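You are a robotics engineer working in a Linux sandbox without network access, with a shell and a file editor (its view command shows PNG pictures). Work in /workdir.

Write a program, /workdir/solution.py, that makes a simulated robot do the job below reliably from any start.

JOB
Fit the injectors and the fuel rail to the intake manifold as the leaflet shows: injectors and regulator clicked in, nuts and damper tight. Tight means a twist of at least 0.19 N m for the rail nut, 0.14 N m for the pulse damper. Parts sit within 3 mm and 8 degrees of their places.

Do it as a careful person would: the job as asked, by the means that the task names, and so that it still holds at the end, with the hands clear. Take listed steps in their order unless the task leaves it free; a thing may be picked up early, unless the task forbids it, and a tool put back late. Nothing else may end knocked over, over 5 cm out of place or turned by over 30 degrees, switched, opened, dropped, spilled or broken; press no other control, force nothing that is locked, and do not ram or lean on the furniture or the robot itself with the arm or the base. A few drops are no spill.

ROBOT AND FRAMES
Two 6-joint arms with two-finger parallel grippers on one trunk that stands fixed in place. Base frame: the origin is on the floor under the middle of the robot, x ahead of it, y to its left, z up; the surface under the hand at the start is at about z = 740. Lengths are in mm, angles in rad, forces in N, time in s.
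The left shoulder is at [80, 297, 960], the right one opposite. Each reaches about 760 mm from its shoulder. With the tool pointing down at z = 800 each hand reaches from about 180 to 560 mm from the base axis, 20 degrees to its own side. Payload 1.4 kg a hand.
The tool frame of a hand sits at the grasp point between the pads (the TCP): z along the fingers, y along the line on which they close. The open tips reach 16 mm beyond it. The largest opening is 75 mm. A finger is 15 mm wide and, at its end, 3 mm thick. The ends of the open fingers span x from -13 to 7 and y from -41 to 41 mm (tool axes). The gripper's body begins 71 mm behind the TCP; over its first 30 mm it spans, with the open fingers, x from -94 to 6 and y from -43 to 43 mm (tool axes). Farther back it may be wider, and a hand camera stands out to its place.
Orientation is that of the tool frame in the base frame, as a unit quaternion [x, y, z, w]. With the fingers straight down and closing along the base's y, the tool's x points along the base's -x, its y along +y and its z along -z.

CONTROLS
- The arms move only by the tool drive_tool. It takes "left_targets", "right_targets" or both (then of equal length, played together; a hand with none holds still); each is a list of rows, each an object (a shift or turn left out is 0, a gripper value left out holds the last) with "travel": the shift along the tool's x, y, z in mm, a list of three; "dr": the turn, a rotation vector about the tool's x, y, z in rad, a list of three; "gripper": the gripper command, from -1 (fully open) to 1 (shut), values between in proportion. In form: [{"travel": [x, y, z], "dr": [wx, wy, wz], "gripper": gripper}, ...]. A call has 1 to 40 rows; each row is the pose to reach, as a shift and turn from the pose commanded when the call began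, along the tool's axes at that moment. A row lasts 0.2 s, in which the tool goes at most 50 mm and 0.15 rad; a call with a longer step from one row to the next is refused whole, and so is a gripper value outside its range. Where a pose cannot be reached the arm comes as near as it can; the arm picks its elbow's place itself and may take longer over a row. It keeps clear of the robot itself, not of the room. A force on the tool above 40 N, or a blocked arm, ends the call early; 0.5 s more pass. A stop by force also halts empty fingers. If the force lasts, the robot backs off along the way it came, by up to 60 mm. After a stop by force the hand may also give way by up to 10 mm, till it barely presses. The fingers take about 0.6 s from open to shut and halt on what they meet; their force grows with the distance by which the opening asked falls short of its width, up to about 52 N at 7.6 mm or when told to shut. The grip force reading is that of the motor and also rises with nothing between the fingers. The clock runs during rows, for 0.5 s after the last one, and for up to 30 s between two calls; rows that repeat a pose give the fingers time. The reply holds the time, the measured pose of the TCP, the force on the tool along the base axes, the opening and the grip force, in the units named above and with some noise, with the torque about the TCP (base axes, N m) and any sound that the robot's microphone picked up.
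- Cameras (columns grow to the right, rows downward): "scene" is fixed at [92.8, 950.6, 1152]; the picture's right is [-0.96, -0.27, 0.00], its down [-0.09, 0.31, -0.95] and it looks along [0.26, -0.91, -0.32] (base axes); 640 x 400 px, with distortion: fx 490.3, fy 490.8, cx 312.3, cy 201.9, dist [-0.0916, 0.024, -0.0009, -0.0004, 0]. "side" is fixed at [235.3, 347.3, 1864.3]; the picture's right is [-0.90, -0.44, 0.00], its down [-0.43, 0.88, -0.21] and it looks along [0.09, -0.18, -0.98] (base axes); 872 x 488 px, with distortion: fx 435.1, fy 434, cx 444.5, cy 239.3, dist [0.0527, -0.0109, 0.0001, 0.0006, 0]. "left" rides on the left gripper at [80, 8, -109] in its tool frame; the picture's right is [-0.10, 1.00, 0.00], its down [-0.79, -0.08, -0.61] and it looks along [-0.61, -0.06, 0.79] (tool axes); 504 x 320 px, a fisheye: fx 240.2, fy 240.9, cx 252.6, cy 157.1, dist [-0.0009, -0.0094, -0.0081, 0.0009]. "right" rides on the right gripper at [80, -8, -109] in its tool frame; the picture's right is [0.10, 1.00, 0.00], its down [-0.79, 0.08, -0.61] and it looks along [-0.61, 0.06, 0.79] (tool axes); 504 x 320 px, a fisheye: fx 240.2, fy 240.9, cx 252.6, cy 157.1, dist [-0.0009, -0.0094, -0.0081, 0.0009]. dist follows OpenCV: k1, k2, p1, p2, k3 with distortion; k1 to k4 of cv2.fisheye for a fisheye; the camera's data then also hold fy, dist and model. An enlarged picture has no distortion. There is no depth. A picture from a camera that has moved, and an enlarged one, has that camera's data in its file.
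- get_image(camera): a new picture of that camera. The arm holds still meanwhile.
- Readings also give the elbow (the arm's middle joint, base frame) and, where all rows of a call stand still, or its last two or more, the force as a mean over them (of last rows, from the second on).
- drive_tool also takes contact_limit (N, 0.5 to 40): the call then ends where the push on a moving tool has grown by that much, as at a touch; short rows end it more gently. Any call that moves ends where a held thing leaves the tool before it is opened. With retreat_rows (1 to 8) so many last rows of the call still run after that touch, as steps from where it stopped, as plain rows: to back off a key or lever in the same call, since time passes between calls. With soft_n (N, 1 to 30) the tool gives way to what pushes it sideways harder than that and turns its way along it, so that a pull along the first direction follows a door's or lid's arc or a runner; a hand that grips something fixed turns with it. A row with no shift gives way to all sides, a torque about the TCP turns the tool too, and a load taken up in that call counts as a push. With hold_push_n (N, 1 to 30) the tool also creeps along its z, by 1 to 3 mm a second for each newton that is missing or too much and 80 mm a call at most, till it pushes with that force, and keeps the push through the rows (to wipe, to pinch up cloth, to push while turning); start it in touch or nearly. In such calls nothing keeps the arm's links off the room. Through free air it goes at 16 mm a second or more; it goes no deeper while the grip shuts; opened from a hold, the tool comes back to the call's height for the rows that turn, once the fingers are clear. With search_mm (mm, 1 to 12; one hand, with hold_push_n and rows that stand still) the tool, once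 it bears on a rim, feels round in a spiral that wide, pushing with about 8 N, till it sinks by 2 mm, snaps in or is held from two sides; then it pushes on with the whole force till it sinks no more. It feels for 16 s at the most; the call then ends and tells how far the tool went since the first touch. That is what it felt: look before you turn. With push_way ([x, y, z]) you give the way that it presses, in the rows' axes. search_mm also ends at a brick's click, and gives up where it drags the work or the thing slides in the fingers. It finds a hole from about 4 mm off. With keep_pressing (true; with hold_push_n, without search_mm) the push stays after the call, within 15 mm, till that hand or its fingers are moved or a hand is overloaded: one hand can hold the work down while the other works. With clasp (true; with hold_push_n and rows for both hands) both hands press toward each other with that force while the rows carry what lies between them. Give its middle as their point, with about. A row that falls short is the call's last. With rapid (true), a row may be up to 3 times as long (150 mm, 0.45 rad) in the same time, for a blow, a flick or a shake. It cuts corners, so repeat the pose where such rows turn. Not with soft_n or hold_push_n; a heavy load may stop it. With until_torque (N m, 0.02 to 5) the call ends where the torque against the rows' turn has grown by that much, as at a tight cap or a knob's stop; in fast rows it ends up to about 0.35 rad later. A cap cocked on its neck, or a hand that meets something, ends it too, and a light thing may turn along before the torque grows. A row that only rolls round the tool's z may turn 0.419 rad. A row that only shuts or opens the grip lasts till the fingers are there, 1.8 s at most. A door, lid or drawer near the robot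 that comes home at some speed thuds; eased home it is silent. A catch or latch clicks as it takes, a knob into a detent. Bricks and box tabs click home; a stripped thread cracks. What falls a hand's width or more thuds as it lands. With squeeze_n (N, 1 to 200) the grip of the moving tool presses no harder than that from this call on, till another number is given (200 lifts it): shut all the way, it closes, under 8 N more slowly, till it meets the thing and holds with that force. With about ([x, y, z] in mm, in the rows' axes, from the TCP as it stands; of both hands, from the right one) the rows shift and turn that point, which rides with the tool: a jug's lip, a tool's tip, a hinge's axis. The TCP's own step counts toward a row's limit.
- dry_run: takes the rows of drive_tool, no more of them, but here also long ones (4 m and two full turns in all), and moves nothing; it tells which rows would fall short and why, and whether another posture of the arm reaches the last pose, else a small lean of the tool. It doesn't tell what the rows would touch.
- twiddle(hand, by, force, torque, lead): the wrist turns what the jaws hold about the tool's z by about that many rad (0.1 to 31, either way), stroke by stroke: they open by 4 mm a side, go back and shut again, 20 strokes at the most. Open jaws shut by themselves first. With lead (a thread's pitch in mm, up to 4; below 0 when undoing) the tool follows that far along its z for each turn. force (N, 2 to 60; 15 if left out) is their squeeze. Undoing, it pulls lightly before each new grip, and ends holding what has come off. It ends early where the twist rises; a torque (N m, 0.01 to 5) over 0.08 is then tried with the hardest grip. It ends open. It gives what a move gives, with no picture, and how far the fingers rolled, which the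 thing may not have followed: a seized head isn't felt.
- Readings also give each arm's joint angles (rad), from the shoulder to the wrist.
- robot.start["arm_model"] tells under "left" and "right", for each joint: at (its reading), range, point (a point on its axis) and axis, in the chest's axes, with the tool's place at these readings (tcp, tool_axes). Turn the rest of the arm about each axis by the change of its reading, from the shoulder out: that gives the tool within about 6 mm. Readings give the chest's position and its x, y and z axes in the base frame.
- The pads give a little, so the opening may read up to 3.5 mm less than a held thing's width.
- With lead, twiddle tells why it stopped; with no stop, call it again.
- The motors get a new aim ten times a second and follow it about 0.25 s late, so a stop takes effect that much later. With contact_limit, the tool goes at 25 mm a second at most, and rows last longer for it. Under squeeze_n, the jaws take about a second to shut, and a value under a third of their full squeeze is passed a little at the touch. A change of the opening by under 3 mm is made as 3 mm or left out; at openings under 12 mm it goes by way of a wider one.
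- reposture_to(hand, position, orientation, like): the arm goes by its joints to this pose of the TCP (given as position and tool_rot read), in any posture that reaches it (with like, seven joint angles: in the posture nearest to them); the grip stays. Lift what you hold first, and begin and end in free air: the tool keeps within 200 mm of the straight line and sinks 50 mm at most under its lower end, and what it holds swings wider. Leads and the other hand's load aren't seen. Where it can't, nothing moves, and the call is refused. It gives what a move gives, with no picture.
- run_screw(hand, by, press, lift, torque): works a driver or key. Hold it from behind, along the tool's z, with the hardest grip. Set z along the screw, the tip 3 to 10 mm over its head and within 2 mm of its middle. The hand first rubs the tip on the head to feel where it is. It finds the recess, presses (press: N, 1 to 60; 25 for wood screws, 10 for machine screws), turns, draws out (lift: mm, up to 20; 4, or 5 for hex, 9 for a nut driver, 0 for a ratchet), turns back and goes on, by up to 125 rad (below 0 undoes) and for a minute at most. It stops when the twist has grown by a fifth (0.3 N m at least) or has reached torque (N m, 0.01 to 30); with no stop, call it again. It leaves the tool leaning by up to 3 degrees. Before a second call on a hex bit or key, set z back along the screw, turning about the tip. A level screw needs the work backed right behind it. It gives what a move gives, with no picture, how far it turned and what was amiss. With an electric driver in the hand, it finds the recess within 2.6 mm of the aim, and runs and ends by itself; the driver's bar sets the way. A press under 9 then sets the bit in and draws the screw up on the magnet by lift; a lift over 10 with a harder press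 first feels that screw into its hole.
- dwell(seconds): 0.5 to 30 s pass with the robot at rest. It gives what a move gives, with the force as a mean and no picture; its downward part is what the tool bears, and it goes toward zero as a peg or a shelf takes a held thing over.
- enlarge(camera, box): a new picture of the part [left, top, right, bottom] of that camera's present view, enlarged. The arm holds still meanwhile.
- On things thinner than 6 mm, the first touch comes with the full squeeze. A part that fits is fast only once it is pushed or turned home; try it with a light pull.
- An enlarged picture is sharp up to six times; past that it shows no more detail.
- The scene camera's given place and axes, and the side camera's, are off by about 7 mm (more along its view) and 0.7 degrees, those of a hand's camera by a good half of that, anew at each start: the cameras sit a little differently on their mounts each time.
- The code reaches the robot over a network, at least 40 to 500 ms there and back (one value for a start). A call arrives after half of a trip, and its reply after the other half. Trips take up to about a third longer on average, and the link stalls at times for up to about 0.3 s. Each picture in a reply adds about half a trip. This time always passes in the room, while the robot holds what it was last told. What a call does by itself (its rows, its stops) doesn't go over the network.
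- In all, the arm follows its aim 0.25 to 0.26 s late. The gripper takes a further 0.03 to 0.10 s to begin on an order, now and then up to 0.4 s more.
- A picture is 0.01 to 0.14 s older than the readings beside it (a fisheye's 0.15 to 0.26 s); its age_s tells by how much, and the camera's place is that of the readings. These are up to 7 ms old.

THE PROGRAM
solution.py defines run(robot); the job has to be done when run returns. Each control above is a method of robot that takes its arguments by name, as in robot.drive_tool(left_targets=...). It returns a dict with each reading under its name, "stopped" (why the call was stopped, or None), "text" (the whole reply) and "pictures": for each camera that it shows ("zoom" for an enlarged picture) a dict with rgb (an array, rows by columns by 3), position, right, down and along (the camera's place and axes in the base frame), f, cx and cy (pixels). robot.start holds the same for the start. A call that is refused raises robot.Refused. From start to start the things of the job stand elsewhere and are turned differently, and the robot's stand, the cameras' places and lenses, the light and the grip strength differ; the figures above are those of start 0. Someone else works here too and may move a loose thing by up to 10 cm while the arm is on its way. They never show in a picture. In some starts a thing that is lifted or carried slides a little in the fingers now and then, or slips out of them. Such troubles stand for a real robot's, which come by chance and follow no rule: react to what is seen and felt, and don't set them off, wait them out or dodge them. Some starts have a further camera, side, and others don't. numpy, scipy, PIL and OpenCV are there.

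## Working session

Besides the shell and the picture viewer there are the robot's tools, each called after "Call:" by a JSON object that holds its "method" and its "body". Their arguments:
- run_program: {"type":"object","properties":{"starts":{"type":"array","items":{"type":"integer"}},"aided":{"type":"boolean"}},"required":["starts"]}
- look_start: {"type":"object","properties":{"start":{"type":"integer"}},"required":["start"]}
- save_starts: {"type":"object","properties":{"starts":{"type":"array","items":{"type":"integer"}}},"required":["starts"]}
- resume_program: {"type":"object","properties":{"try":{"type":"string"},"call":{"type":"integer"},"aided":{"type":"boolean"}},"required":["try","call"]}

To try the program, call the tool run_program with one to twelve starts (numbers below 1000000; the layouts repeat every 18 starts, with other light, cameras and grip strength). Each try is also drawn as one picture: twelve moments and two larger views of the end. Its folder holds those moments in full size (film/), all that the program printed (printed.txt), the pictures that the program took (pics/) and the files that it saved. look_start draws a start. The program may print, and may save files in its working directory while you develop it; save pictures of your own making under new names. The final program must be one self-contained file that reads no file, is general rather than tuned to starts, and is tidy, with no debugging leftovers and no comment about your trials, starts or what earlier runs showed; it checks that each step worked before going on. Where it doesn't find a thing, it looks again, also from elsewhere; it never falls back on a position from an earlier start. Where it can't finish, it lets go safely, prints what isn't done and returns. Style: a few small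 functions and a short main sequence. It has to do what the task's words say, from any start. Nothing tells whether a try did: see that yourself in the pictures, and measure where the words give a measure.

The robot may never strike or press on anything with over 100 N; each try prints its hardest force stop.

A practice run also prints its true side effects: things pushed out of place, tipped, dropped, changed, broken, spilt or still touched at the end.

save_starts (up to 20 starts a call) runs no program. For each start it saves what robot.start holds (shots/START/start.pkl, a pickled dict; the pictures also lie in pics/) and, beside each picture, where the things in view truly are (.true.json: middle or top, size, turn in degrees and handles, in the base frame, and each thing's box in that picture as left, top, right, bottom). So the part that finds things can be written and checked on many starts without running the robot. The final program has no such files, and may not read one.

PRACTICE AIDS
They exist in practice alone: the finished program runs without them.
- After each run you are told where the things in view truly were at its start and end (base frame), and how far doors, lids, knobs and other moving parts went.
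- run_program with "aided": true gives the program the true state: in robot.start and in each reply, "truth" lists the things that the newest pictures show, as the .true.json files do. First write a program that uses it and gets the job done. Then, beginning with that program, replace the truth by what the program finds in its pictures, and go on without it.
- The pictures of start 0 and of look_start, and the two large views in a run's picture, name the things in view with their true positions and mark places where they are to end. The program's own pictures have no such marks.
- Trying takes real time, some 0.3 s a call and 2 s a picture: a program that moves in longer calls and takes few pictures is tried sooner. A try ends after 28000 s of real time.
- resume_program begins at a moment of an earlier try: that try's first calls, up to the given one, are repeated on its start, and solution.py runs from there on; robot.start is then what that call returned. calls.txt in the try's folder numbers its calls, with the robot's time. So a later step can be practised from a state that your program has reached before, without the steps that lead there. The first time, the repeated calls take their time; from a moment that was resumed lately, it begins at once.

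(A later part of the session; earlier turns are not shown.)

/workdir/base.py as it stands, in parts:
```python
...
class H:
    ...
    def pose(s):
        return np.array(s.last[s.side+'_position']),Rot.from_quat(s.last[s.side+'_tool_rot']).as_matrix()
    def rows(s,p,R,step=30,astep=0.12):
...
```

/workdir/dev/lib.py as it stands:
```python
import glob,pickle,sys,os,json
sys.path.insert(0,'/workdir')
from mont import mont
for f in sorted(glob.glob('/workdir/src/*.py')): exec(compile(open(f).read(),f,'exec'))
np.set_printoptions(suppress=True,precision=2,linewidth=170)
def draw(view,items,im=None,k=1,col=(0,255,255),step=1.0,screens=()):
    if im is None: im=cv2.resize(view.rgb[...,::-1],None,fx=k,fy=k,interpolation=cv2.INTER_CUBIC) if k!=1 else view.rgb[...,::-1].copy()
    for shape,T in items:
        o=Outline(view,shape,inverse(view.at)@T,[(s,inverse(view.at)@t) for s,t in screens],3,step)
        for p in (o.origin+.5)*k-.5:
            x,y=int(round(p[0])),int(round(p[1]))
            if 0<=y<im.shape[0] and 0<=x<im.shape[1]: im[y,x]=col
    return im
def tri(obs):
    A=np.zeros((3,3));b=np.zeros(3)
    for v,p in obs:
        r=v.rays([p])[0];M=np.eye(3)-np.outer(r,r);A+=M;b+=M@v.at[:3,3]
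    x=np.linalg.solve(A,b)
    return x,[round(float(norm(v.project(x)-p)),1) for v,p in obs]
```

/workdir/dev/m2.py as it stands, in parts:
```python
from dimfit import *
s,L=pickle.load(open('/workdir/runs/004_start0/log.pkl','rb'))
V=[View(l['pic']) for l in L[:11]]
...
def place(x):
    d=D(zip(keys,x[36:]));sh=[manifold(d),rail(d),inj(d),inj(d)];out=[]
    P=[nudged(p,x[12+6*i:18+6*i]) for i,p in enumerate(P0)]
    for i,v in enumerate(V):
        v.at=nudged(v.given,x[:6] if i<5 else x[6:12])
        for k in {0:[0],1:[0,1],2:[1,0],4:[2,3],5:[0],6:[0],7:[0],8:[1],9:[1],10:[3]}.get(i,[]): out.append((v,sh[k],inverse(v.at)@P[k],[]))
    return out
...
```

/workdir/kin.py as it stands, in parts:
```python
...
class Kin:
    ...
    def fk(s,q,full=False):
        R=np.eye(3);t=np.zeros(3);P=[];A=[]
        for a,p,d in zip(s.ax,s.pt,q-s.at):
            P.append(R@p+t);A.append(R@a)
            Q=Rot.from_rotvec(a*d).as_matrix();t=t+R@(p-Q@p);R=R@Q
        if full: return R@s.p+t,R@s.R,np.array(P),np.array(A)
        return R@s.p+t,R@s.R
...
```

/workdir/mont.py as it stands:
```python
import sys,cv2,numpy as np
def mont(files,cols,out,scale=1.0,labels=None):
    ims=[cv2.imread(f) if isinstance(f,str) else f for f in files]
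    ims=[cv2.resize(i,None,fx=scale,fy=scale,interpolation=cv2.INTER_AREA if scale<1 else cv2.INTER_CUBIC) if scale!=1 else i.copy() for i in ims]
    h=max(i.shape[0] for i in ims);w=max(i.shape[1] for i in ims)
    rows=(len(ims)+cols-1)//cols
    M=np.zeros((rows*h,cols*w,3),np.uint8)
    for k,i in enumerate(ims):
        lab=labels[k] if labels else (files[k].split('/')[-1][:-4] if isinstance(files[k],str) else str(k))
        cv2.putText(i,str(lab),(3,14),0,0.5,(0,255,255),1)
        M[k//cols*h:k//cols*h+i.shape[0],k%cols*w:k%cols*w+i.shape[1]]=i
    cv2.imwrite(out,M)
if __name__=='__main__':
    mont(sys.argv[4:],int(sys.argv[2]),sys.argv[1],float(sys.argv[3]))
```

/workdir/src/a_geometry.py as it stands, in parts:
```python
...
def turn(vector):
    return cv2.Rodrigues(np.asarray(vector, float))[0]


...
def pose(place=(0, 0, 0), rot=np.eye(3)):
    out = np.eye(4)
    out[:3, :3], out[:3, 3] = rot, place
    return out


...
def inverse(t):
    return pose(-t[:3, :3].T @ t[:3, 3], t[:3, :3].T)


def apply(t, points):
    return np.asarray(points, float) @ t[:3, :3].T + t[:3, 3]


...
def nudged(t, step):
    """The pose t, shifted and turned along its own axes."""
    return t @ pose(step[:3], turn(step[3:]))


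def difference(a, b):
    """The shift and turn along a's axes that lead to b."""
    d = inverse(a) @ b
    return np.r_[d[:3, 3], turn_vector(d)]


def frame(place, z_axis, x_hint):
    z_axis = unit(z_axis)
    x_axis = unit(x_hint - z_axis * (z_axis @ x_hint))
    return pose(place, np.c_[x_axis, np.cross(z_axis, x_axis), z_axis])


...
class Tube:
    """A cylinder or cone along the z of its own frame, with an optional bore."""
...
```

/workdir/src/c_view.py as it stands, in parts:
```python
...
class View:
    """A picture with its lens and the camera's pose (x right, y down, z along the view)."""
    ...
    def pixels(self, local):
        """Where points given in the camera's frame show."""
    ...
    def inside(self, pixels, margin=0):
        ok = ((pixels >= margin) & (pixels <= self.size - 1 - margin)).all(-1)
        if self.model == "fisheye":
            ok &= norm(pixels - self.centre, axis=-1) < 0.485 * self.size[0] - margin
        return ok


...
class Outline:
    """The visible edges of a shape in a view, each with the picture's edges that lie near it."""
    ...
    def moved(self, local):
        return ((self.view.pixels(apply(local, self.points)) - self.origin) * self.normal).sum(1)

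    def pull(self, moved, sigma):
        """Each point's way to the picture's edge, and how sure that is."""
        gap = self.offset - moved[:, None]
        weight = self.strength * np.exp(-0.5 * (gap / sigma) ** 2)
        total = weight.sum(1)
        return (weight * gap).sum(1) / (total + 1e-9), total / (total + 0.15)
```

View /tmp/a.png

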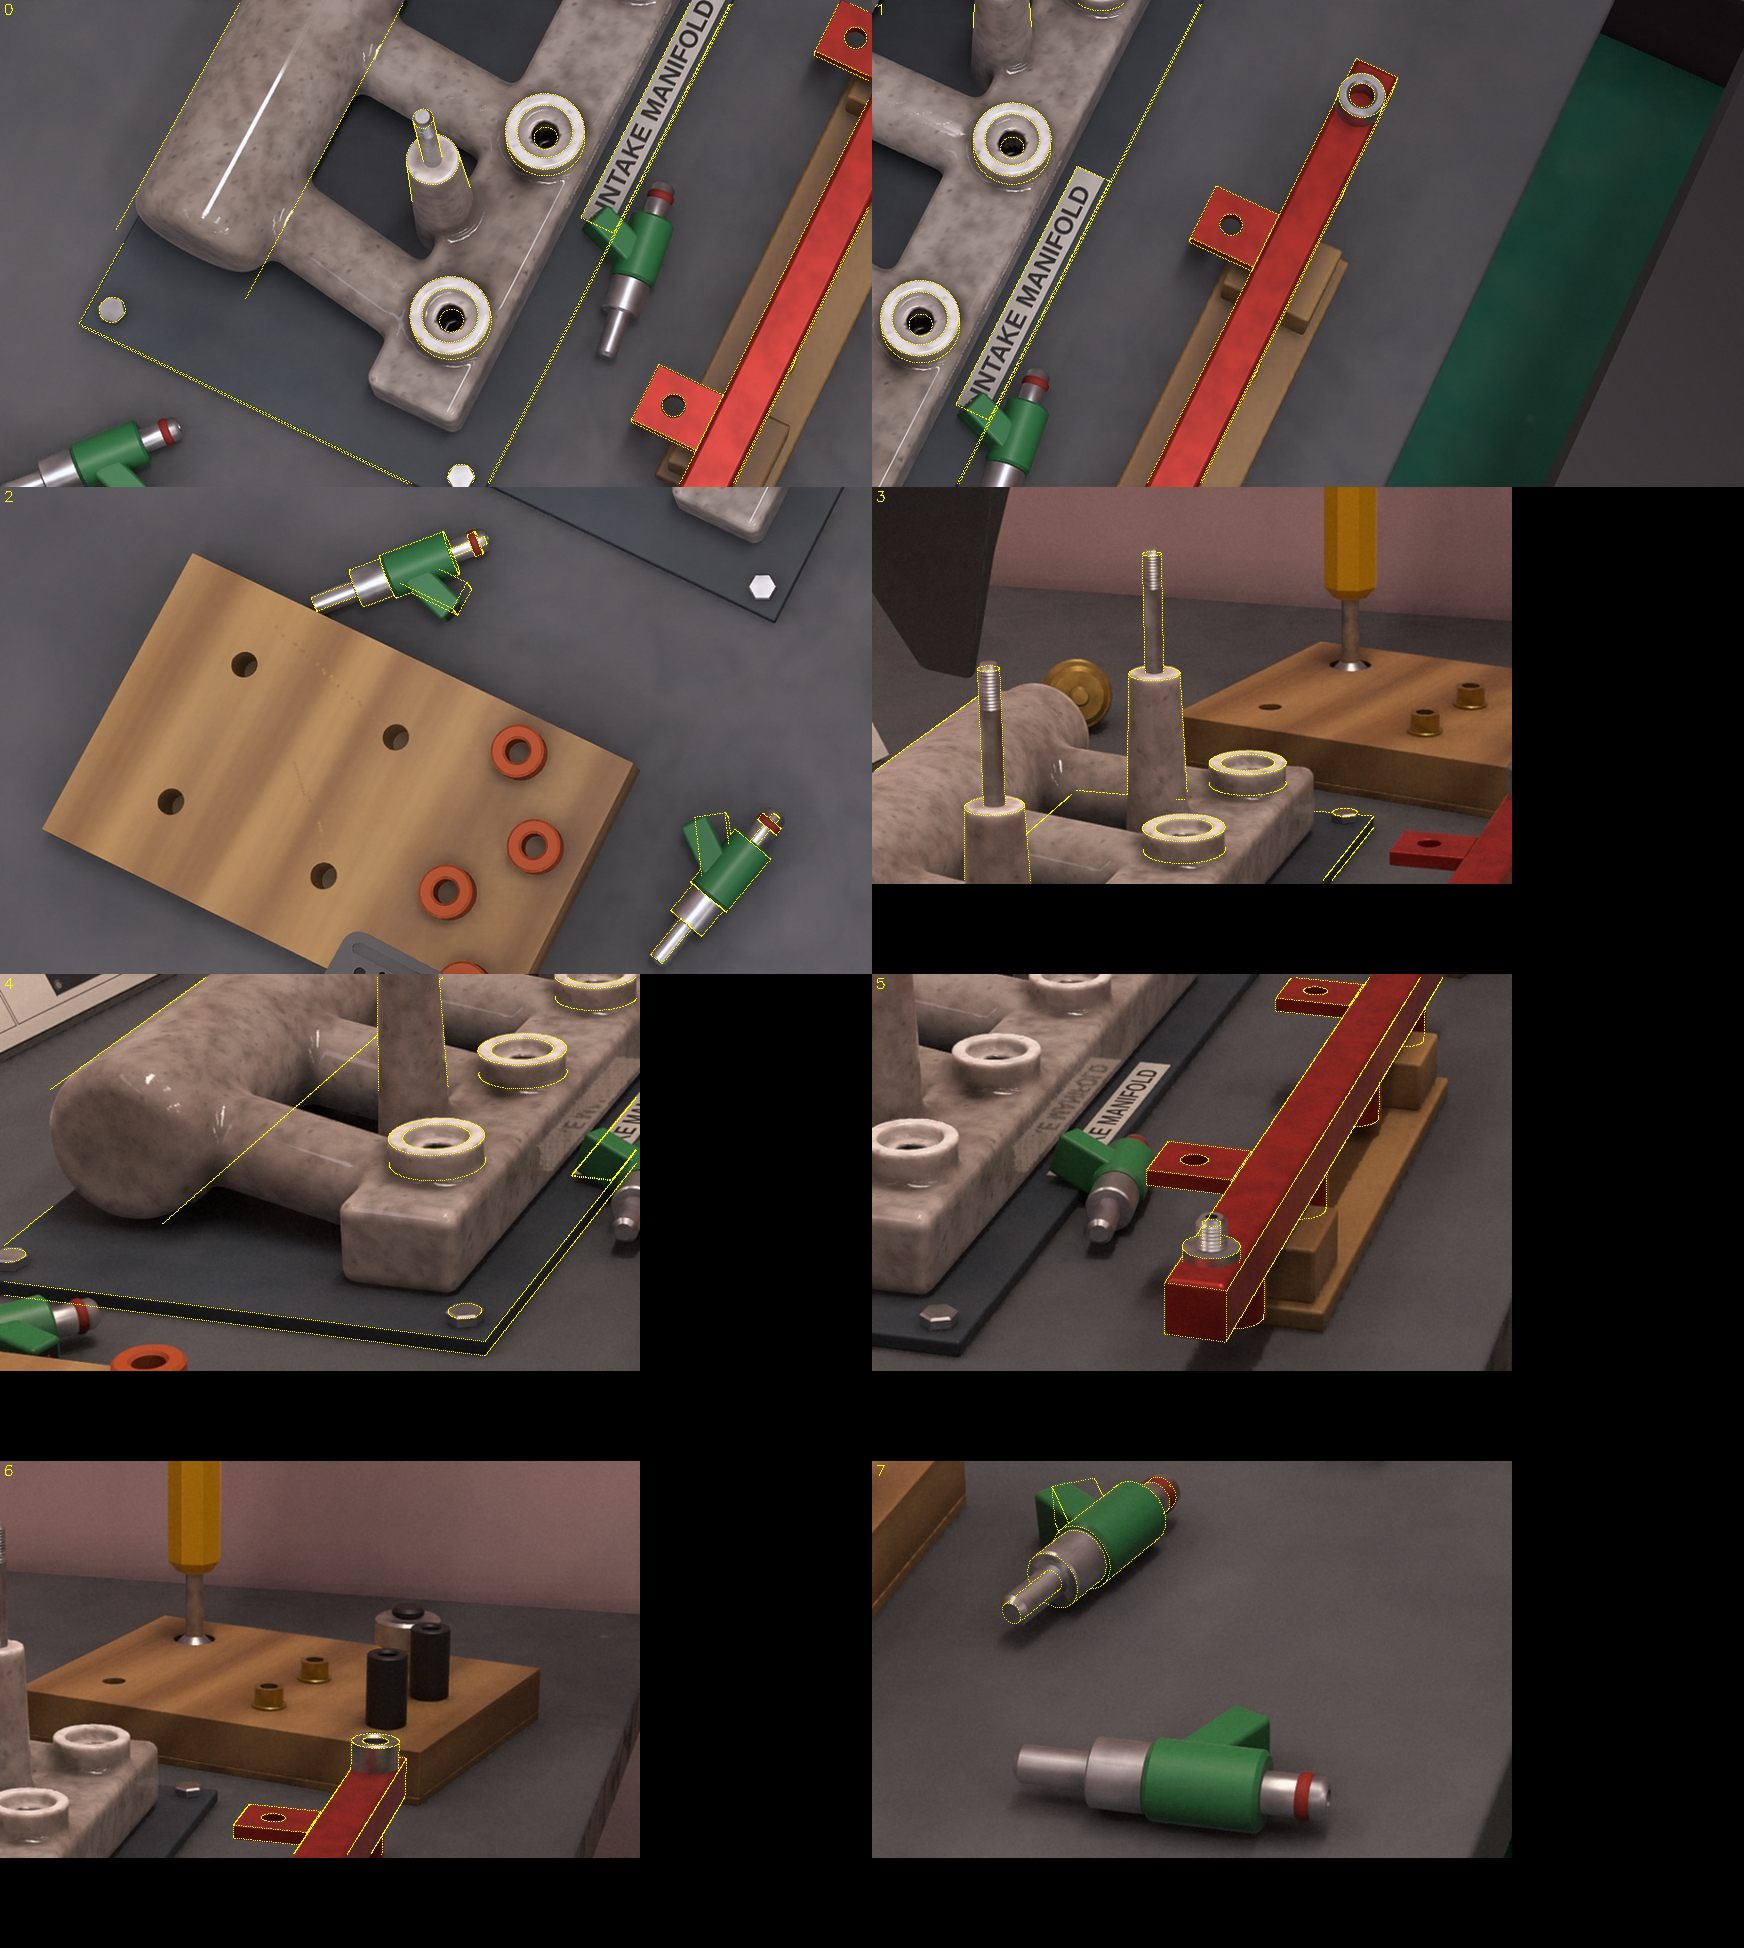

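```bash
cd /workdir; grep -ho '{"name": "\(rail rest\|fittings board\)[^}]*}' shots/*/pics/*.true.json | sed 's/, "box.*//' | sort -u | head -20
cat > src/b_models.py <<'E'


# ---------------------------------------------------------------- the things, as solids

TABLE = 740.0
PORTS = np.array([[0, y, 0] for y in (132.0, 44.0, -44.0, -132.0)])
STUDS = np.array([[26, y, 0] for y in (88.0, -88.0)])
PORT_FLOOR, PORT_TOP, BOSS_TOP, STUD_TOP, BOARD_TOP = 37.5, 47.0, 97.0, 148.0, 26.0
TO_Y, TO_X = pose(rot=turn(-X * np.pi / 2)), pose(rot=turn(Y * np.pi / 2))
MANIFOLD = [
    Box([-40, -196, 0], [148, 196, 5], edges="xy"), Box([-39.5, -60.4, 5], [-23.7, 60.4, 5.3], edges="xy"),
    Box([-21, -169, 5], [21, 169, 37], edges=""), Tube(-182, 150, 30, at=pose([112, 0, 37.6]) @ TO_Y, edges=""),
    *[Tube(PORT_FLOOR, PORT_TOP, 16.5, bore=11.5, at=pose(p), edges="1") for p in PORTS],
    *[Tube(0, 95, 15, at=frame(p + Z * 21, [100, -0.12 * p[1], 15], Z), edges="") for p in PORTS],
    *[Tube(45, BOSS_TOP, 12.5, 10.5, at=pose(p), edges="1s") for p in STUDS],
    *[Tube(BOSS_TOP, STUD_TOP, 3.8, at=pose(p), edges="1s") for p in STUDS],
    *[Tube(5, 9.5, 5.5, at=pose([x, y, 0]), edges="1") for x in (-29, 137) for y in (-185, 185)]]
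SOCKET, NIPPLE = np.array([0, -161.0, 0]), np.array([0, 161.0, 0])
RAIL = [
    Box([-10, -180, 14], [10, 180, 33], colour="red"),
    *[Box(p + [-16, -13, 28], p + [13, 13, 33], colour="red") for p in STUDS],
    *[Tube(28, 33, 4.7, at=pose(p), edges="1") for p in STUDS],
    *[Tube(0, 14, 9.5, at=pose(p), colour="red", edges="0s") for p in PORTS],
    Tube(33, 45, 9.8, bore=5.5, at=pose(SOCKET), edges="1s"),
    Tube(33, 37.5, 9, at=pose(NIPPLE), edges="1s"), Tube(37.5, 47, 4.7, at=pose(NIPPLE), edges="")]
PARKING = np.array([[x, y, 0] for x in (-10.0, 62.0) for y in (-32.0, 32.0)])
SEAL_BOARD = [Box([-105, -65, 0], [105, 65, BOARD_TOP], colour="wood"),
              *[Tube(20, BOARD_TOP, 5.5, at=pose(p), edges="1") for p in PARKING]]
FITTINGS_BOARD = [Box([-105, -75, 0], [105, 75, BOARD_TOP], colour="wood"),
                  Tube(20, BOARD_TOP, 5.5, at=pose([70, 43, 0]), edges="1")]
SEAL = [Tube(0, 13, 11, bore=5.2, colour="red")]
E
cat >> src/c_view.py <<'E'


def fit(place, spread, schedule, step=2.0):
    """Adjusts numbers, which are zero give or take their spread, till shapes lie on the pictures' edges.

    place(numbers) lists (view, shape, its pose in the camera's frame, what may hide it). Returns the
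    numbers, their covariance and the outlines, each with the sureness of its points.
    """
    spread = np.asarray(spread, float)
    x, eye = np.zeros(len(spread)), np.eye(len(spread))
    for span, sigma in schedule:
        outlines = [Outline(*item, span, step) for item in place(x * spread)]
        slope = np.array([np.concatenate([o.moved(item[2]) for o, item in zip(outlines, place((x + e) * spread))])
                          for e in eye * 1e-3]).T * 1e3
        cuts, move = np.cumsum([len(o.points) for o in outlines])[:-1], np.zeros(len(x))
        for width in np.geomspace(max(span / 2, sigma), sigma, 10):
            pulls = [o.pull(m, width) for o, m in zip(outlines, np.split(slope @ move, cuts))]
            gap, sure = (np.concatenate(column) for column in zip(*pulls))
            weight = 0.3 * sure / width ** 2
            stiffness = slope.T @ (slope * weight[:, None]) + eye
            move += np.linalg.solve(stiffness, slope.T @ (weight * gap) - x - move)
        x += move
    for outline, (_, sure) in zip(outlines, pulls):
        outline.sure = sure
    return x * spread, np.linalg.inv(stiffness) * np.outer(spread, spread), outlines
E
cat > dev/k1.py <<'E'
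from lib import *
s,L=pickle.load(open('/workdir/runs/004_start0/log.pkl','rb'))
W=[(MANIFOLD,pose([424.4,1,740])),(RAIL,pose([299.5,39,754])),(SEAL_BOARD,pose([512.5,343.5,740]))]
def edgemaps(v,blur):
    gx=cv2.Sobel(v.smooth,cv2.CV_32F,1,0)/4;gy=cv2.Sobel(v.smooth,cv2.CV_32F,0,1)/4
    out=[]
    for a in np.arange(8)*np.pi/8:
        g=norm(gx*np.cos(a)+gy*np.sin(a),axis=-1);m=np.sqrt((gx**2+gy**2).sum(-1))+1e-6
        e=(g/m)**6*m*m/(m*m+.2**2);e=cv2.GaussianBlur(e.astype('f4'),(0,0),blur);out.append(e-cv2.GaussianBlur(e,(0,0),12))
    return np.array(out)
out=[];ims=[]
for i in range(11,67,2):
    v=View(L[i]['pic']);z=View(L[i+1]['pic'])
    O=[(Outline(v,sh,inverse(v.at)@T,[],3,5),inverse(v.at)@T) for sh,T in W]
    P=np.vstack([apply(l,o.points) for o,l in O]);N=np.vstack([o.normal for o,l in O]);b=np.round(np.arctan2(N[:,1],N[:,0])/np.pi*8).astype(int)%8
    E=edgemaps(v,1.8);G=np.array(list(itertools.product(np.arange(-.14,.141,.012),np.arange(-.14,.141,.012),np.arange(-.12,.121,.03))))
    Q=np.einsum('gji,nj->gni',Rotation.from_rotvec(G).as_matrix(),P);px=v.pixels(Q);ok=v.inside(px);px=np.clip(px.round().astype(int),0,v.size-1)
    sc=(E[b[None],px[...,1],px[...,0]]*ok).sum(1);best=None;seen=[]
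    for g in np.argsort(-sc)[:200]:
        if any(norm(G[g]-h)<.04 for h in seen):continue
        seen.append(G[g])
        if len(seen)>4:break
        T0=nudged(v.given,np.r_[0,0,0,G[g]])
        x,C,o=fit(lambda x:[(v,sh,inverse(nudged(T0,x))@T,[]) for sh,T in W],[12]*3+[.05]*3,[(8,2),(5,1),(3,.7)],3)
        q=sum(a.sure.sum() for a in o)
        if best is None or q>best[0]:best=(q,nudged(T0,x),sum(len(a.sure) for a in o))
    T0=best[1]
    x,C,o=fit(lambda x:[(u,sh,inverse(nudged(T0,x))@T,[]) for sh,T in W for u in (v,z)],[12]*3+[.05]*3,[(4,1),(3,.7)],2)
    v.at=z.at=nudged(T0,x);d=difference(v.given,v.at)
    print(i,L[i]['side'],round(best[0]/best[2],2),d[:3],np.degrees(d[3:]),np.sqrt(np.diag(C))[:3])
    out.append((L[i]['side'],L[i]['read'],v.given,v.at,C));ims.append(draw(v,W,step=2)[:200])
pickle.dump(out,open('/tmp/k1.pkl','wb'));mont(ims,4,'/tmp/a.png')
E
cd dev; time python3 k1.py
```

```text
{"name": "fittings board", "centre": [495.0, -222.0, 753.0], "size": [150.0, 210.0, 26.0], "yaw": -88.0, "tilt": 0, "foot_top_z": [740.0, 766.0]
{"name": "fittings board", "centre": [558.0, -339.0, 753.0], "size": [150.0, 210.0, 26.0], "yaw": -75.0, "tilt": 0, "foot_top_z": [740.0, 766.0]
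{"name": "fittings board", "centre": [567.0, -269.0, 753.0], "size": [150.0, 210.0, 26.0], "yaw": -90.0, "tilt": 0, "foot_top_z": [740.0, 766.0]
{"name": "rail rest", "centre": [302.0, -66.0, 754.0], "size": [220.0, 48.0, 28.0], "yaw": -92.0, "tilt": 0, "foot_top_z": [740.0, 768.0]
{"name": "rail rest", "centre": [316.0, -15.0, 754.0], "size": [220.0, 48.0, 28.0], "yaw": -89.0, "tilt": 0, "foot_top_z": [740.0, 768.0]
{"name": "rail rest", "centre": [331.0, -111.0, 754.0], "size": [220.0, 48.0, 28.0], "yaw": -89.0, "tilt": 0, "foot_top_z": [740.0, 768.0]
{"name": "rail rest", "centre": [334.0, -85.0, 754.0], "size": [220.0, 48.0, 28.0], "yaw": -99.0, "tilt": 0, "foot_top_z": [740.0, 768.0]
{"name": "rail rest", "centre": [334.0, 31.0, 754.0], "size": [220.0, 48.0, 28.0], "yaw": -97.0, "tilt": 0, "foot_top_z": [740.0, 768.0]
{"name": "rail rest", "centre": [342.0, -193.0, 754.0], "size": [220.0, 48.0, 28.0], "yaw": -84.0, "tilt": 0, "foot_top_z": [740.0, 768.0]
{"name": "rail rest", "centre": [367.0, -31.0, 754.0], "size": [220.0, 48.0, 28.0], "yaw": -92.0, "tilt": 0, "foot_top_z": [740.0, 768.0]
{"name": "rail rest", "centre": [385.0, -142.0, 754.0], "size": [220.0, 48.0, 28.0], "yaw": -93.0, "tilt": 0, "foot_top_z": [740.0, 768.0]
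11 right 0.7 [-5.04 -0.16  5.55] [ 4.78 -2.52  2.61] [0.14 0.17 0.14]
13 right 0.69 [-0.19 -7.12 -1.52] [ 2.89 -0.32  5.44] [0.23 0.23 0.11]
15 right 0.61 [-5.48 -7.62  2.28] [4.32 0.25 2.5 ] [0.21 0.21 0.14]
17 right 0.73 [-6.61 -5.4   5.21] [ 4.52 -0.8   0.92] [0.2  0.16 0.13]
19 right 0.66 [-1.34  9.27  8.18] [ 3.75 -4.65  1.71] [0.16 0.25 0.11]
21 right 0.66 [-6.32 -3.24  2.25] [ 4.74 -1.56  2.77] [0.26 0.22 0.13]
23 right 0.68 [-4.72  1.72  2.91] [ 4.28 -3.7   3.68] [0.21 0.17 0.14]
25 right 0.76 [-2.26  3.99  7.02] [ 4.24 -4.07  2.14] [0.15 0.15 0.15]
27 right 0.75 [-0.94  6.29  7.83] [ 3.84 -4.5   2.41] [0.16 0.15 0.15]
29 right 0.65 [-0.85  1.1   3.81] [ 4.06 -2.43  4.51] [0.14 0.13 0.12]
31 right 0.69 [-2.66 -0.84 -0.22] [ 3.13 -1.72  5.59] [0.24 0.23 0.12]
33 right 0.68 [-6.12 -9.66  2.33] [3.74 0.99 2.75] [0.27 0.18 0.08]
35 right 0.76 [-4.38  4.05  7.46] [ 4.39 -3.32  1.44] [0.13 0.17 0.15]
37 right 0.7 [-5.49  7.36  8.24] [ 4.42 -2.93  0.84] [0.17 0.3  0.11]
39 left 0.67 [8.64 7.1  0.45] [ 5.45 -0.07  1.81] [0.31 0.32 0.11]
41 left 0.74 [3.96 0.76 9.86] [-0.61  1.64  5.13] [0.21 0.32 0.11]
43 left 0.68 [5.73 3.81 0.68] [ 5.45 -0.5  -0.19] [0.16 0.19 0.11]
45 left 0.76 [ 9.22 -4.1   3.74] [2.57 0.88 4.27] [0.14 0.28 0.2 ]
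47 left 0.69 [6.93 6.48 0.67] [ 5.75 -0.82  0.07] [0.19 0.21 0.1 ]
49 left 0.69 [11.22  1.19  2.12] [ 5.14 -1.54  3.1 ] [0.24 0.22 0.1 ]
51 left 0.77 [ 4.91 -0.55  6.12] [1.98 1.87 4.67] [0.15 0.2  0.14]
53 left 0.64 [6.67 8.59 3.52] [ 4.98 -1.52  2.26] [0.31 0.33 0.15]
55 left 0.73 [-0.34  1.92  8.39] [2.32 2.97 2.55] [0.16 0.12 0.1 ]
57 left 0.68 [4.57 3.18 3.84] [4.77 0.75 2.01] [0.15 0.22 0.16]
59 left 0.75 [9.46 4.45 3.49] [ 5.18 -0.14  3.51] [0.36 0.26 0.13]
61 left 0.72 [3.44 6.66 4.84] [3.54 2.29 3.24] [0.16 0.31 0.12]
63 left 0.76 [3.02 1.23 7.03] [1.14 1.96 4.73] [0.17 0.26 0.15]
65 left 0.67 [7.93 5.6  2.45] [ 4.73 -0.86  2.87] [0.27 0.3  0.12]
real	0m32.715s
user	0m29.763s
sys	0m3.130s
```

View /tmp/a.png

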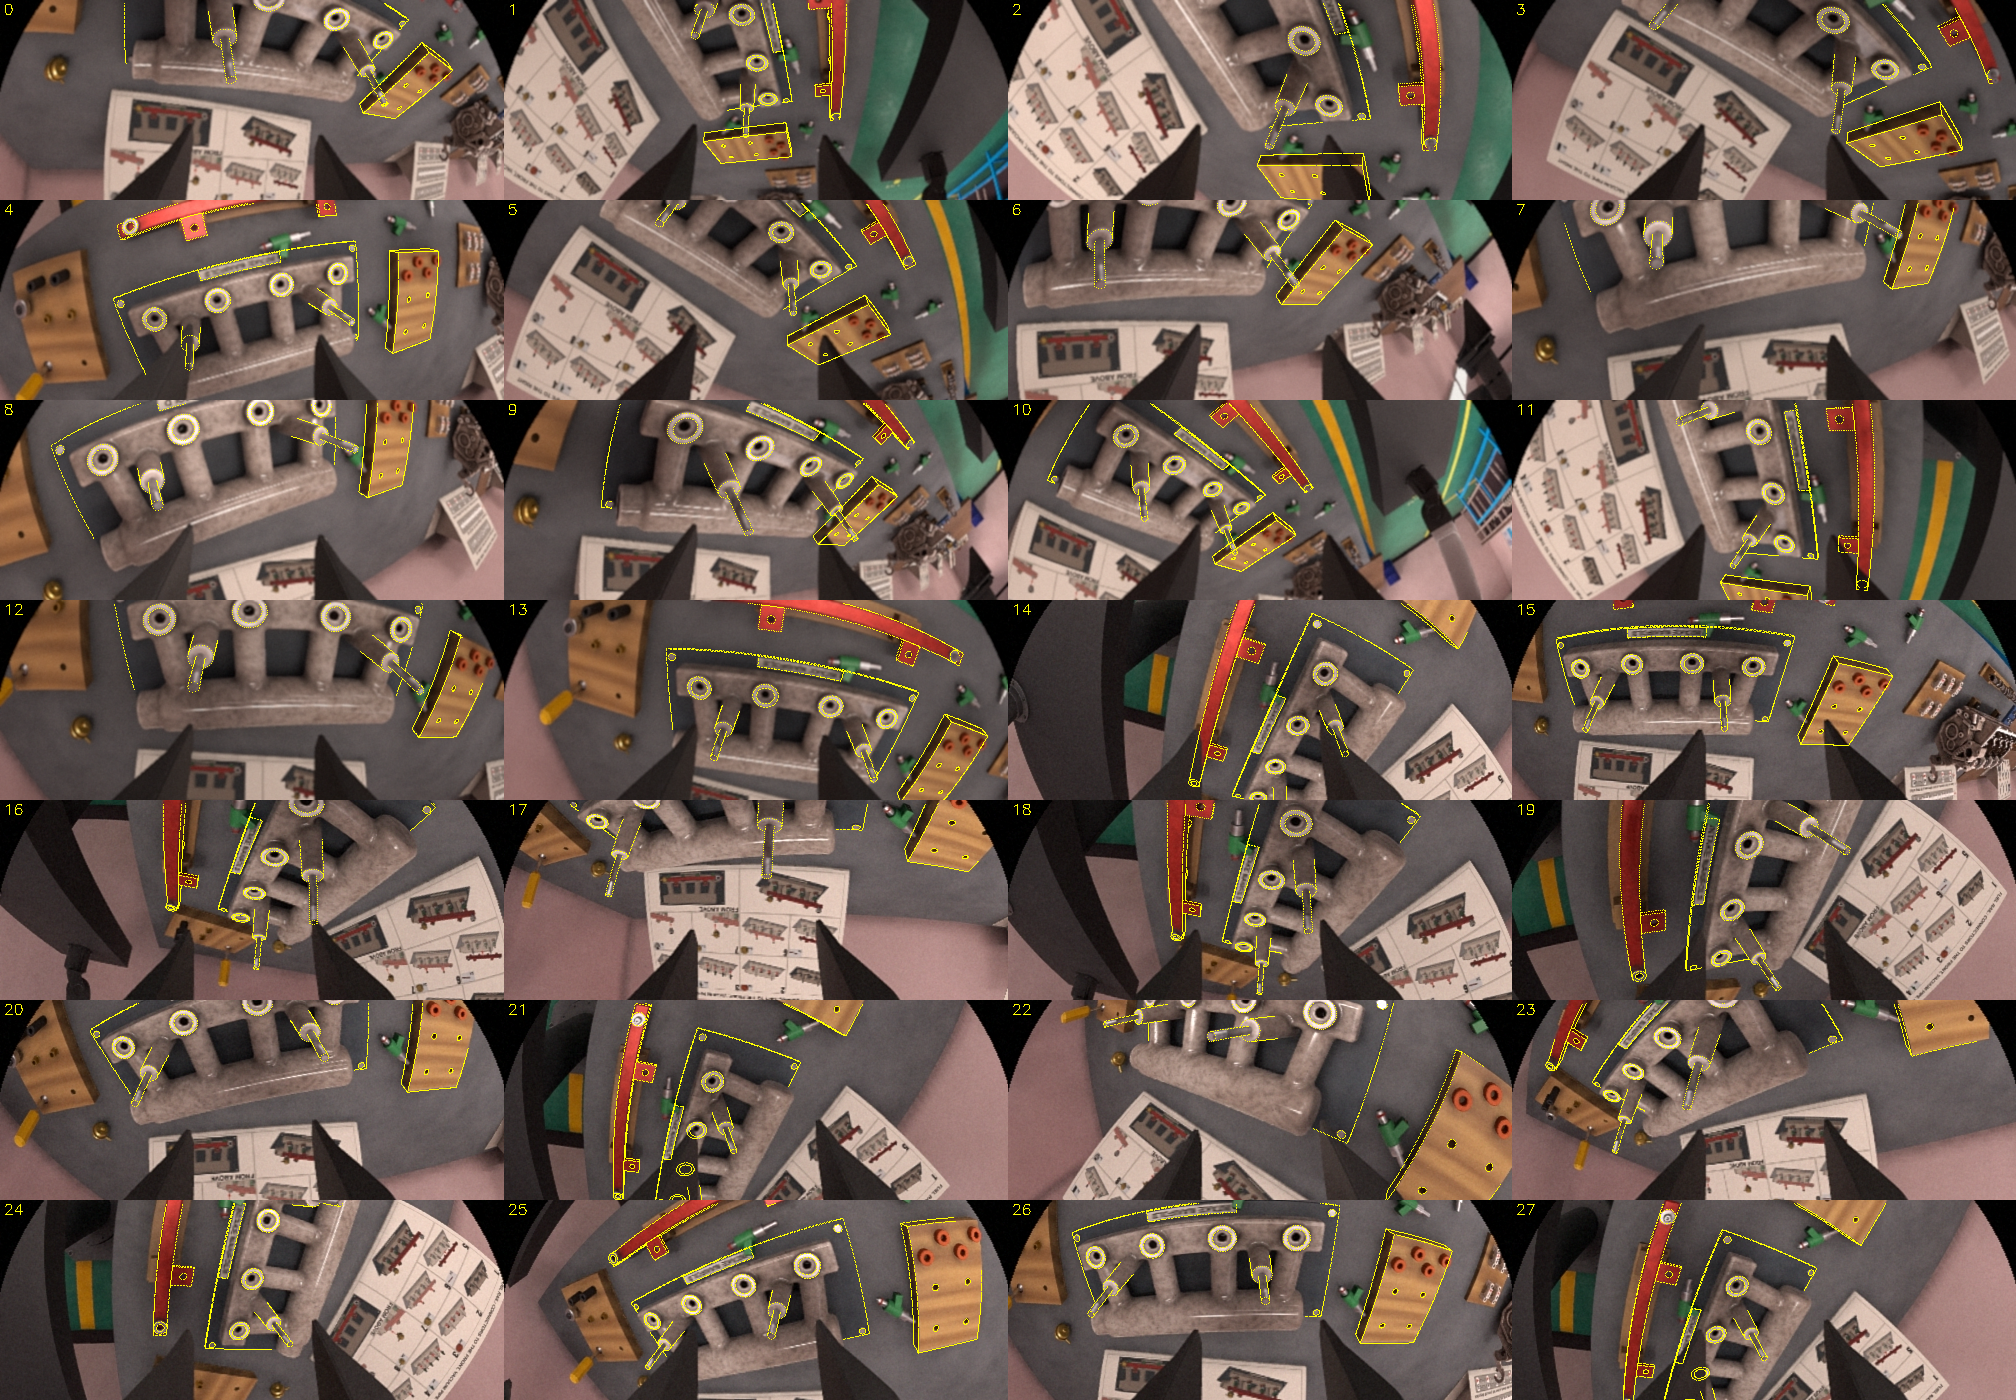

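```bash
cd /workdir; cat > dev/k2.py <<'E'
from lib import *
from kin import Kin,J
from scipy.optimize import least_squares
s,L=pickle.load(open('/workdir/runs/004_start0/log.pkl','rb'))
data=pickle.load(open('/tmp/k1.pkl','rb'))
for side in ('right','left'):
    K=Kin(s,side);D=[d for d in data if d[0]==side]
    Q=np.array([d[1][side+'_joint angles'] for d in D])[:,J]
    TR=[pose(d[1][side+'_position'],Rotation.from_quat(d[1][side+'_tool_rot']).as_matrix()) for d in D]
    print('fk vs read',np.abs([difference(t,pose(*K.fk(q))) for t,q in zip(TR,Q)]).max(0)*[1,1,1,57,57,57])
    M=[inverse(t)@d[2] for t,d in zip(TR,D)]
    print('mount spread',np.std([difference(M[0],m) for m in M],0)*[1,1,1,57,57,57]);M0=M[0];print(M0)
    def torque(q):
        p,R,P,A=K.fk(q,True)
        pts=[(P[1]+P[2])/2,(P[2]+P[3])/2,P[4],P[5]+R[:,2]*30];m=[1.4,1.0,.5,.9];first=[1,2,3,5]
        return np.array([sum(mm*A[j]@np.cross(c-P[j],[0,0,-9.8e-3]) for c,mm,f in zip(pts,m,first) if f>=j) for j in range(6)])
    TQ=np.array([torque(q) for q in Q])
    def model(x,i):
        dq=x[:6]+x[12:18]*TQ[i]+x[24:30]*(Q[i]-Q.mean(0))+x[30:36]*np.tanh(TQ[i]/.05)+x[36:42]*np.sign(Q[i]-Q[i-1])
        return pose(x[18:21],turn(x[21:24]))@nudged(pose(*K.fk(Q[i]+dq))@inverse(pose(*K.fk(Q[i])))@D[i][2],x[6:12])
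    for name,use in (('off',[1,0,0,0,0,0,0]),('off+mount',[1,1,0,0,0,0,0]),('+grav',[1,1,1,0,0,0,0]),('+base',[1,1,1,1,0,0,0]),('+scale',[1,1,1,0,1,0,0]),('+lash',[1,1,1,0,0,1,0]),('+dir',[1,1,1,0,0,0,1]),('all',[1]*7)):
        pr=np.r_[[.05]*6,[3]*3,[.006]*3,[.005]*6,[2]*3,[.005]*3,[.02]*6,[.01]*6,[.01]*6]*(np.repeat(use,6)+1e-6)
        f=lambda x:np.array([difference(D[i][3],model(x*pr,i)) for i in range(len(D))])
        r=least_squares(lambda x:np.r_[(f(x)/[.4,.4,.4,.002,.002,.002]).ravel(),x],np.zeros(42))
        print(side,name,np.sqrt((f(r.x)**2).mean(0))*[1,1,1,57,57,57])
        if name in('+grav','all'):print((r.x*pr).reshape(-1,6)*np.array([[57]*6,[1,1,1,57,57,57],[57]*6,[1,1,1,57,57,57],[57]*6,[57]*6,[57]*6]))
E
cd dev; time python3 k2.py
```

```text
fk vs read [0.55 0.71 0.55 0.16 0.11 0.12]
mount spread [0.4  0.4  0.41 0.04 0.07 0.05]
[[   0.1    -0.79   -0.61   79.08]
 [   1.      0.08    0.06   -8.49]
 [   0.     -0.61    0.79 -109.83]
 [   0.      0.      0.      1.  ]]
right off [2.73 2.69 1.54 0.36 0.18 0.23]
right off+mount [2.29 2.19 1.13 0.39 0.22 0.26]
right +grav [1.86 1.58 1.22 0.35 0.25 0.27]
[[-1.87  5.31 -3.65  5.08 -1.24  1.32]
 [ 1.45 -2.69  5.61  0.06 -0.33 -0.2 ]
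 [ 0.   -0.22 -0.09  0.68  0.36 -0.  ]
 [ 0.    0.   -0.    0.   -0.   -0.  ]
 [-0.   -0.   -0.   -0.   -0.   -0.  ]
 [ 0.   -0.    0.    0.    0.    0.  ]
 [-0.   -0.   -0.   -0.   -0.   -0.  ]]
right +base [0.66 0.66 0.33 0.09 0.13 0.11]
right +scale [1.46 1.21 1.12 0.34 0.2  0.3 ]
right +lash [1.86 1.58 1.22 0.35 0.25 0.27]
right +dir [1.56 1.32 1.1  0.35 0.23 0.34]
right all [0.6  0.54 0.33 0.06 0.12 0.1 ]
[[-0.74  0.08  0.23  4.08 -0.37  2.59]
 [-0.51  0.93  5.19  0.06 -0.24 -0.12]
 [-0.    0.01 -0.09  0.25  0.   -0.  ]
 [ 3.13  1.81 -2.74  0.2   0.45  0.37]
 [ 0.1  -0.59 -0.32 -0.15  0.28  0.27]
 [ 0.    0.    0.01  0.16  0.16  0.  ]
 [-0.08 -0.02 -0.06 -0.03 -0.03 -0.06]]
fk vs read [0.51 0.44 0.54 0.18 0.14 0.12]
mount spread [0.33 0.23 0.22 0.06 0.07 0.03]
[[  -0.1    -0.79   -0.61   80.57]
 [   0.99   -0.08   -0.06    7.74]
 [   0.     -0.61    0.79 -109.93]
 [   0.      0.      0.      1.  ]]
left off [3.19 3.29 2.16 0.46 0.36 0.14]
left off+mount [2.81 2.62 1.28 0.29 0.33 0.12]
left +grav [2.36 1.87 1.05 0.41 0.32 0.17]
[[ 0.42  3.   -9.65  3.92  3.65 -1.65]
 [ 0.5   1.66  5.61  0.48 -0.28 -0.18]
 [-0.   -0.07  1.28 -0.19  0.14 -0.  ]
 [ 0.    0.   -0.   -0.    0.    0.  ]
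 [-0.   -0.    0.    0.   -0.    0.  ]
 [-0.   -0.   -0.   -0.    0.    0.  ]
 [-0.   -0.    0.    0.   -0.   -0.  ]]
left +base [0.74 0.72 0.6  0.19 0.2  0.12]
left +scale [1.66 1.64 0.81 0.35 0.4  0.29]
left +lash [2.37 1.88 1.03 0.41 0.3  0.18]
left +dir [1.99 1.79 1.05 0.33 0.31 0.22]
left all [0.61 0.69 0.51 0.17 0.14 0.16]
[[-0.16 -0.01 -0.66  2.74  3.39 -1.23]
 [ 2.25  2.88  1.96  0.33 -0.45 -0.38]
 [-0.    0.01  0.17  0.24 -0.06 -0.  ]
 [10.51  8.36 -6.52  0.65 -0.24 -0.92]
 [ 0.08 -0.03 -0.22 -0.39  0.34  0.12]
 [ 0.   -0.   -0.03  0.11  0.14  0.  ]
 [-0.07  0.03  0.04  0.12 -0.13 -0.14]]
real	0m17.029s
user	0m28.087s
sys	0m0.051s
```

```bash
cd /workdir; python3 - <<'E'
s=open('dev/k2.py').read()
s=s.replace("(('off',[1,0,0,0,0,0,0]),('off+mount',[1,1,0,0,0,0,0]),('+grav',[1,1,1,0,0,0,0]),('+base',[1,1,1,1,0,0,0]),('+scale',[1,1,1,0,1,0,0]),('+lash',[1,1,1,0,0,1,0]),('+dir',[1,1,1,0,0,0,1]),('all',[1]*7))","(('base',[1,1,0,1,0,0,0]),('+grav',[1,1,1,1,0,0,0]),('+scale',[1,1,1,1,1,0,0]),('+lash',[1,1,1,1,0,1,0]),('+dir',[1,1,1,1,0,0,1]),('all',[1]*7))")
s=s.replace("[2]*3,[.005]*3,[.02]*6","[15]*3,[.02]*3,[.02]*6").replace("[.05]*6,[3]*3","[.02,.02,.02,.06,.06,.06],[3]*3")
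s=s.replace("if name in('+grav','all'):print(","if name=='+grav':print(np.c_[f(r.x)*[1,1,1,57,57,57],Q,TQ[:,1:5]])\n        if name in('+grav','all'):print(")
open('dev/k2.py','w').write(s)
E
cd dev; time python3 k2.py | grep -v '^ *\[\[* *[-0.  ]*\]*$'
```

```text
fk vs read [0.55 0.71 0.55 0.16 0.11 0.12]
mount spread [0.4  0.4  0.41 0.04 0.07 0.05]
[[   0.1    -0.79   -0.61   79.08]
 [   1.      0.08    0.06   -8.49]
 [   0.     -0.61    0.79 -109.83]
 [   0.      0.      0.      1.  ]]
right base [0.71 0.67 0.43 0.09 0.15 0.1 ]
right +grav [0.67 0.65 0.3  0.08 0.13 0.08]
[[ 0.68 -0.99 -0.05  0.04 -0.07 -0.21  0.49  0.24  1.69  0.61  1.5   0.25  7.66  5.73  1.06  0.03]
 [ 0.08 -0.19  0.35 -0.08  0.11  0.1   0.55  0.28  1.38  1.08  1.27 -0.7   7.64  5.43  0.79  0.16]
 [-0.56 -0.15 -0.31 -0.18  0.01  0.12  0.9   0.63  1.19  0.85  1.83 -0.25 10.29  5.58  0.89 -0.13]
 [-0.78  0.03  0.38  0.03 -0.1   0.11  0.85  0.46  1.41  0.7   1.96  0.18  9.26  5.68  1.   -0.18]
 [ 0.59  0.19 -0.2   0.1   0.15  0.03  0.53  0.72  0.88  1.43  1.33  0.76 10.26  4.96  0.37  0.14]
 [-0.64  0.19 -0.39 -0.05  0.23 -0.03  0.74  0.49  1.09  1.09  1.6   0.01  9.26  5.46  0.89 -0.02]
 [-0.39 -0.41  0.26 -0.04  0.17 -0.01  0.52  0.39  1.54  0.56  1.15  0.24  8.8   5.76  1.09  0.19]
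 [-0.74  0.25  0.52  0.03  0.05 -0.01  0.44  0.7   1.09  0.91  1.35  0.56 10.74  5.55  0.85  0.11]
 [-0.23  0.58  0.25  0.1   0.    0.02  0.41  0.66  1.13  0.99  1.23  0.63 10.34  5.42  0.73  0.18]
 [-0.96 -0.08 -0.19  0.06 -0.11  0.03  0.31  0.3   1.72  0.69  1.13 -0.06  7.76  5.42  0.82  0.22]
 [ 1.17  0.75 -0.16  0.08 -0.06 -0.01  0.42  0.15  1.56  1.15  1.02 -0.41  6.47  5.27  0.6   0.29]
 [ 0.49  1.02 -0.49 -0.   -0.19  0.03  0.98  0.4   1.4   1.02  1.88 -0.38  8.49  5.39  0.7  -0.17]
 [ 0.88  0.34  0.07  0.06  0.02 -0.09  0.52  0.8   0.87  1.22  1.57  0.55 11.01  5.24  0.59  0.  ]
 [ 0.4  -1.56 -0.1  -0.14 -0.2  -0.07  0.7   0.62  1.03  1.41  1.69  0.63  9.64  4.96  0.32 -0.07]]
[[-0.34  0.49  0.45  4.73 -0.39  2.61]
 [-0.83  0.67  4.19  0.02 -0.21 -0.1 ]
 [-0.   -0.02 -0.22  0.46  0.49  0.  ]
 [10.57  4.37 -5.94  0.28  0.21  0.01]
right +scale [0.62 0.61 0.29 0.08 0.11 0.07]
right +lash [0.66 0.65 0.3  0.07 0.11 0.08]
right +dir [0.6  0.53 0.29 0.08 0.12 0.1 ]
right all [0.58 0.51 0.26 0.07 0.1  0.08]
[[-0.48  0.42  0.29  4.6  -0.38  2.64]
 [-0.85  1.3   4.87 -0.01 -0.21 -0.1 ]
 [ 0.    0.02 -0.11  0.14  0.01  0.  ]
 [18.73 10.95 -4.05  0.68 -0.32  0.16]
 [-0.12 -0.53 -0.41 -0.35  0.02  0.19]
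 [ 0.    0.11  0.07  0.13  0.24  0.  ]
 [-0.07 -0.02 -0.06 -0.03 -0.05 -0.04]]
fk vs read [0.51 0.44 0.54 0.18 0.14 0.12]
mount spread [0.33 0.23 0.22 0.06 0.07 0.03]
[[  -0.1    -0.79   -0.61   80.57]
 [   0.99   -0.08   -0.06    7.74]
 [   0.     -0.61    0.79 -109.93]
 [   0.      0.      0.      1.  ]]
left base [0.74 0.78 0.58 0.18 0.2  0.12]
left +grav [0.62 0.71 0.59 0.14 0.16 0.13]
[[ 0.19  1.1   0.05  0.05 -0.3  -0.08  0.58  0.27  1.51  1.26  1.45 -0.52  7.18  5.05  0.35  0.07]
 [ 0.92 -1.44 -0.77 -0.14  0.01 -0.23  0.67  0.33  1.32  1.39  1.83  0.99  7.58  4.99  0.36 -0.15]
 [ 0.64 -0.17  0.5  -0.03  0.03  0.01  0.29  0.17  1.83  0.77  0.96 -0.74  6.68  5.33  0.71  0.31]
 [-0.45  0.28  0.43  0.16  0.09  0.12  0.56  0.    2.08  0.24  1.7   0.41  5.84  5.83  1.3  -0.05]
 [-0.01 -0.78  0.68 -0.2  -0.08  0.05  0.35  0.27  1.65  0.96  1.13 -0.77  7.39  5.27  0.6   0.24]
 [-1.75 -0.45 -0.26 -0.19  0.3   0.25  0.9   0.21  1.84  0.57  1.87 -0.36  7.18  5.5   0.94 -0.15]
 [-0.04  1.23  1.03  0.17  0.01 -0.04  0.62  0.76  0.76  1.32  1.66  0.51 10.68  5.15  0.65 -0.05]
 [ 0.6  -0.46 -1.33  0.21  0.13 -0.15  0.45  0.16  1.53  1.13  1.67 -0.6   6.61  5.36  0.7  -0.05]
 [-0.19  0.52 -0.3  -0.06  0.16  0.1   0.09  0.78  1.05  1.16  0.99  0.39 10.76  5.1   0.41  0.31]
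 [-0.53 -0.11 -0.18 -0.05 -0.1   0.17  0.25  0.27  1.71  0.62  1.3  -0.17  7.71  5.61  0.97  0.13]
 [ 0.01 -0.53  0.33 -0.21 -0.18  0.07  0.99  0.61  0.96  1.35  1.81 -0.22  9.69  5.09  0.53 -0.14]
 [-0.08 -0.22  0.08  0.05 -0.14 -0.09  0.41  0.58  1.09  1.37  1.32  0.14  9.41  5.    0.35  0.14]
 [ 0.17  0.38  0.16  0.02  0.23 -0.14  0.52  0.67  0.93  1.38  1.64  0.66 10.04  5.03  0.43 -0.04]
 [ 0.45  0.58 -0.44  0.18 -0.11  0.01  0.58 -0.02  1.8   0.98  1.77 -0.44  5.31  5.45  0.75 -0.1 ]]
[[ 0.14 -0.21 -0.11  2.92  3.01 -1.06]
 [ 2.84  2.91  2.29  0.35 -0.39 -0.4 ]
 [-0.    0.05  0.09  0.42  0.66  0.  ]
 [22.25 10.49 -8.69  0.75 -0.79 -0.74]
left +scale [0.58 0.73 0.5  0.11 0.15 0.14]
left +lash [0.59 0.72 0.57 0.13 0.13 0.14]
left +dir [0.54 0.64 0.5  0.12 0.12 0.16]
left all [0.51 0.66 0.46 0.11 0.11 0.16]
[[-0.01  0.4  -0.07  3.29  3.12 -1.16]
 [ 2.61  3.34  1.61  0.27 -0.44 -0.41]
 [ 0.    0.01  0.04  0.18 -0.02  0.  ]
 [27.7   5.38 -9.84  0.5  -1.12 -0.79]
 [-0.12  0.19 -0.2  -0.55 -0.3  -0.01]
 [-0.    0.1  -0.02  0.09  0.13 -0.  ]
 [-0.07  0.01  0.02  0.08 -0.07 -0.06]]
real	0m9.729s
user	0m16.419s
sys	0m0.076s
```

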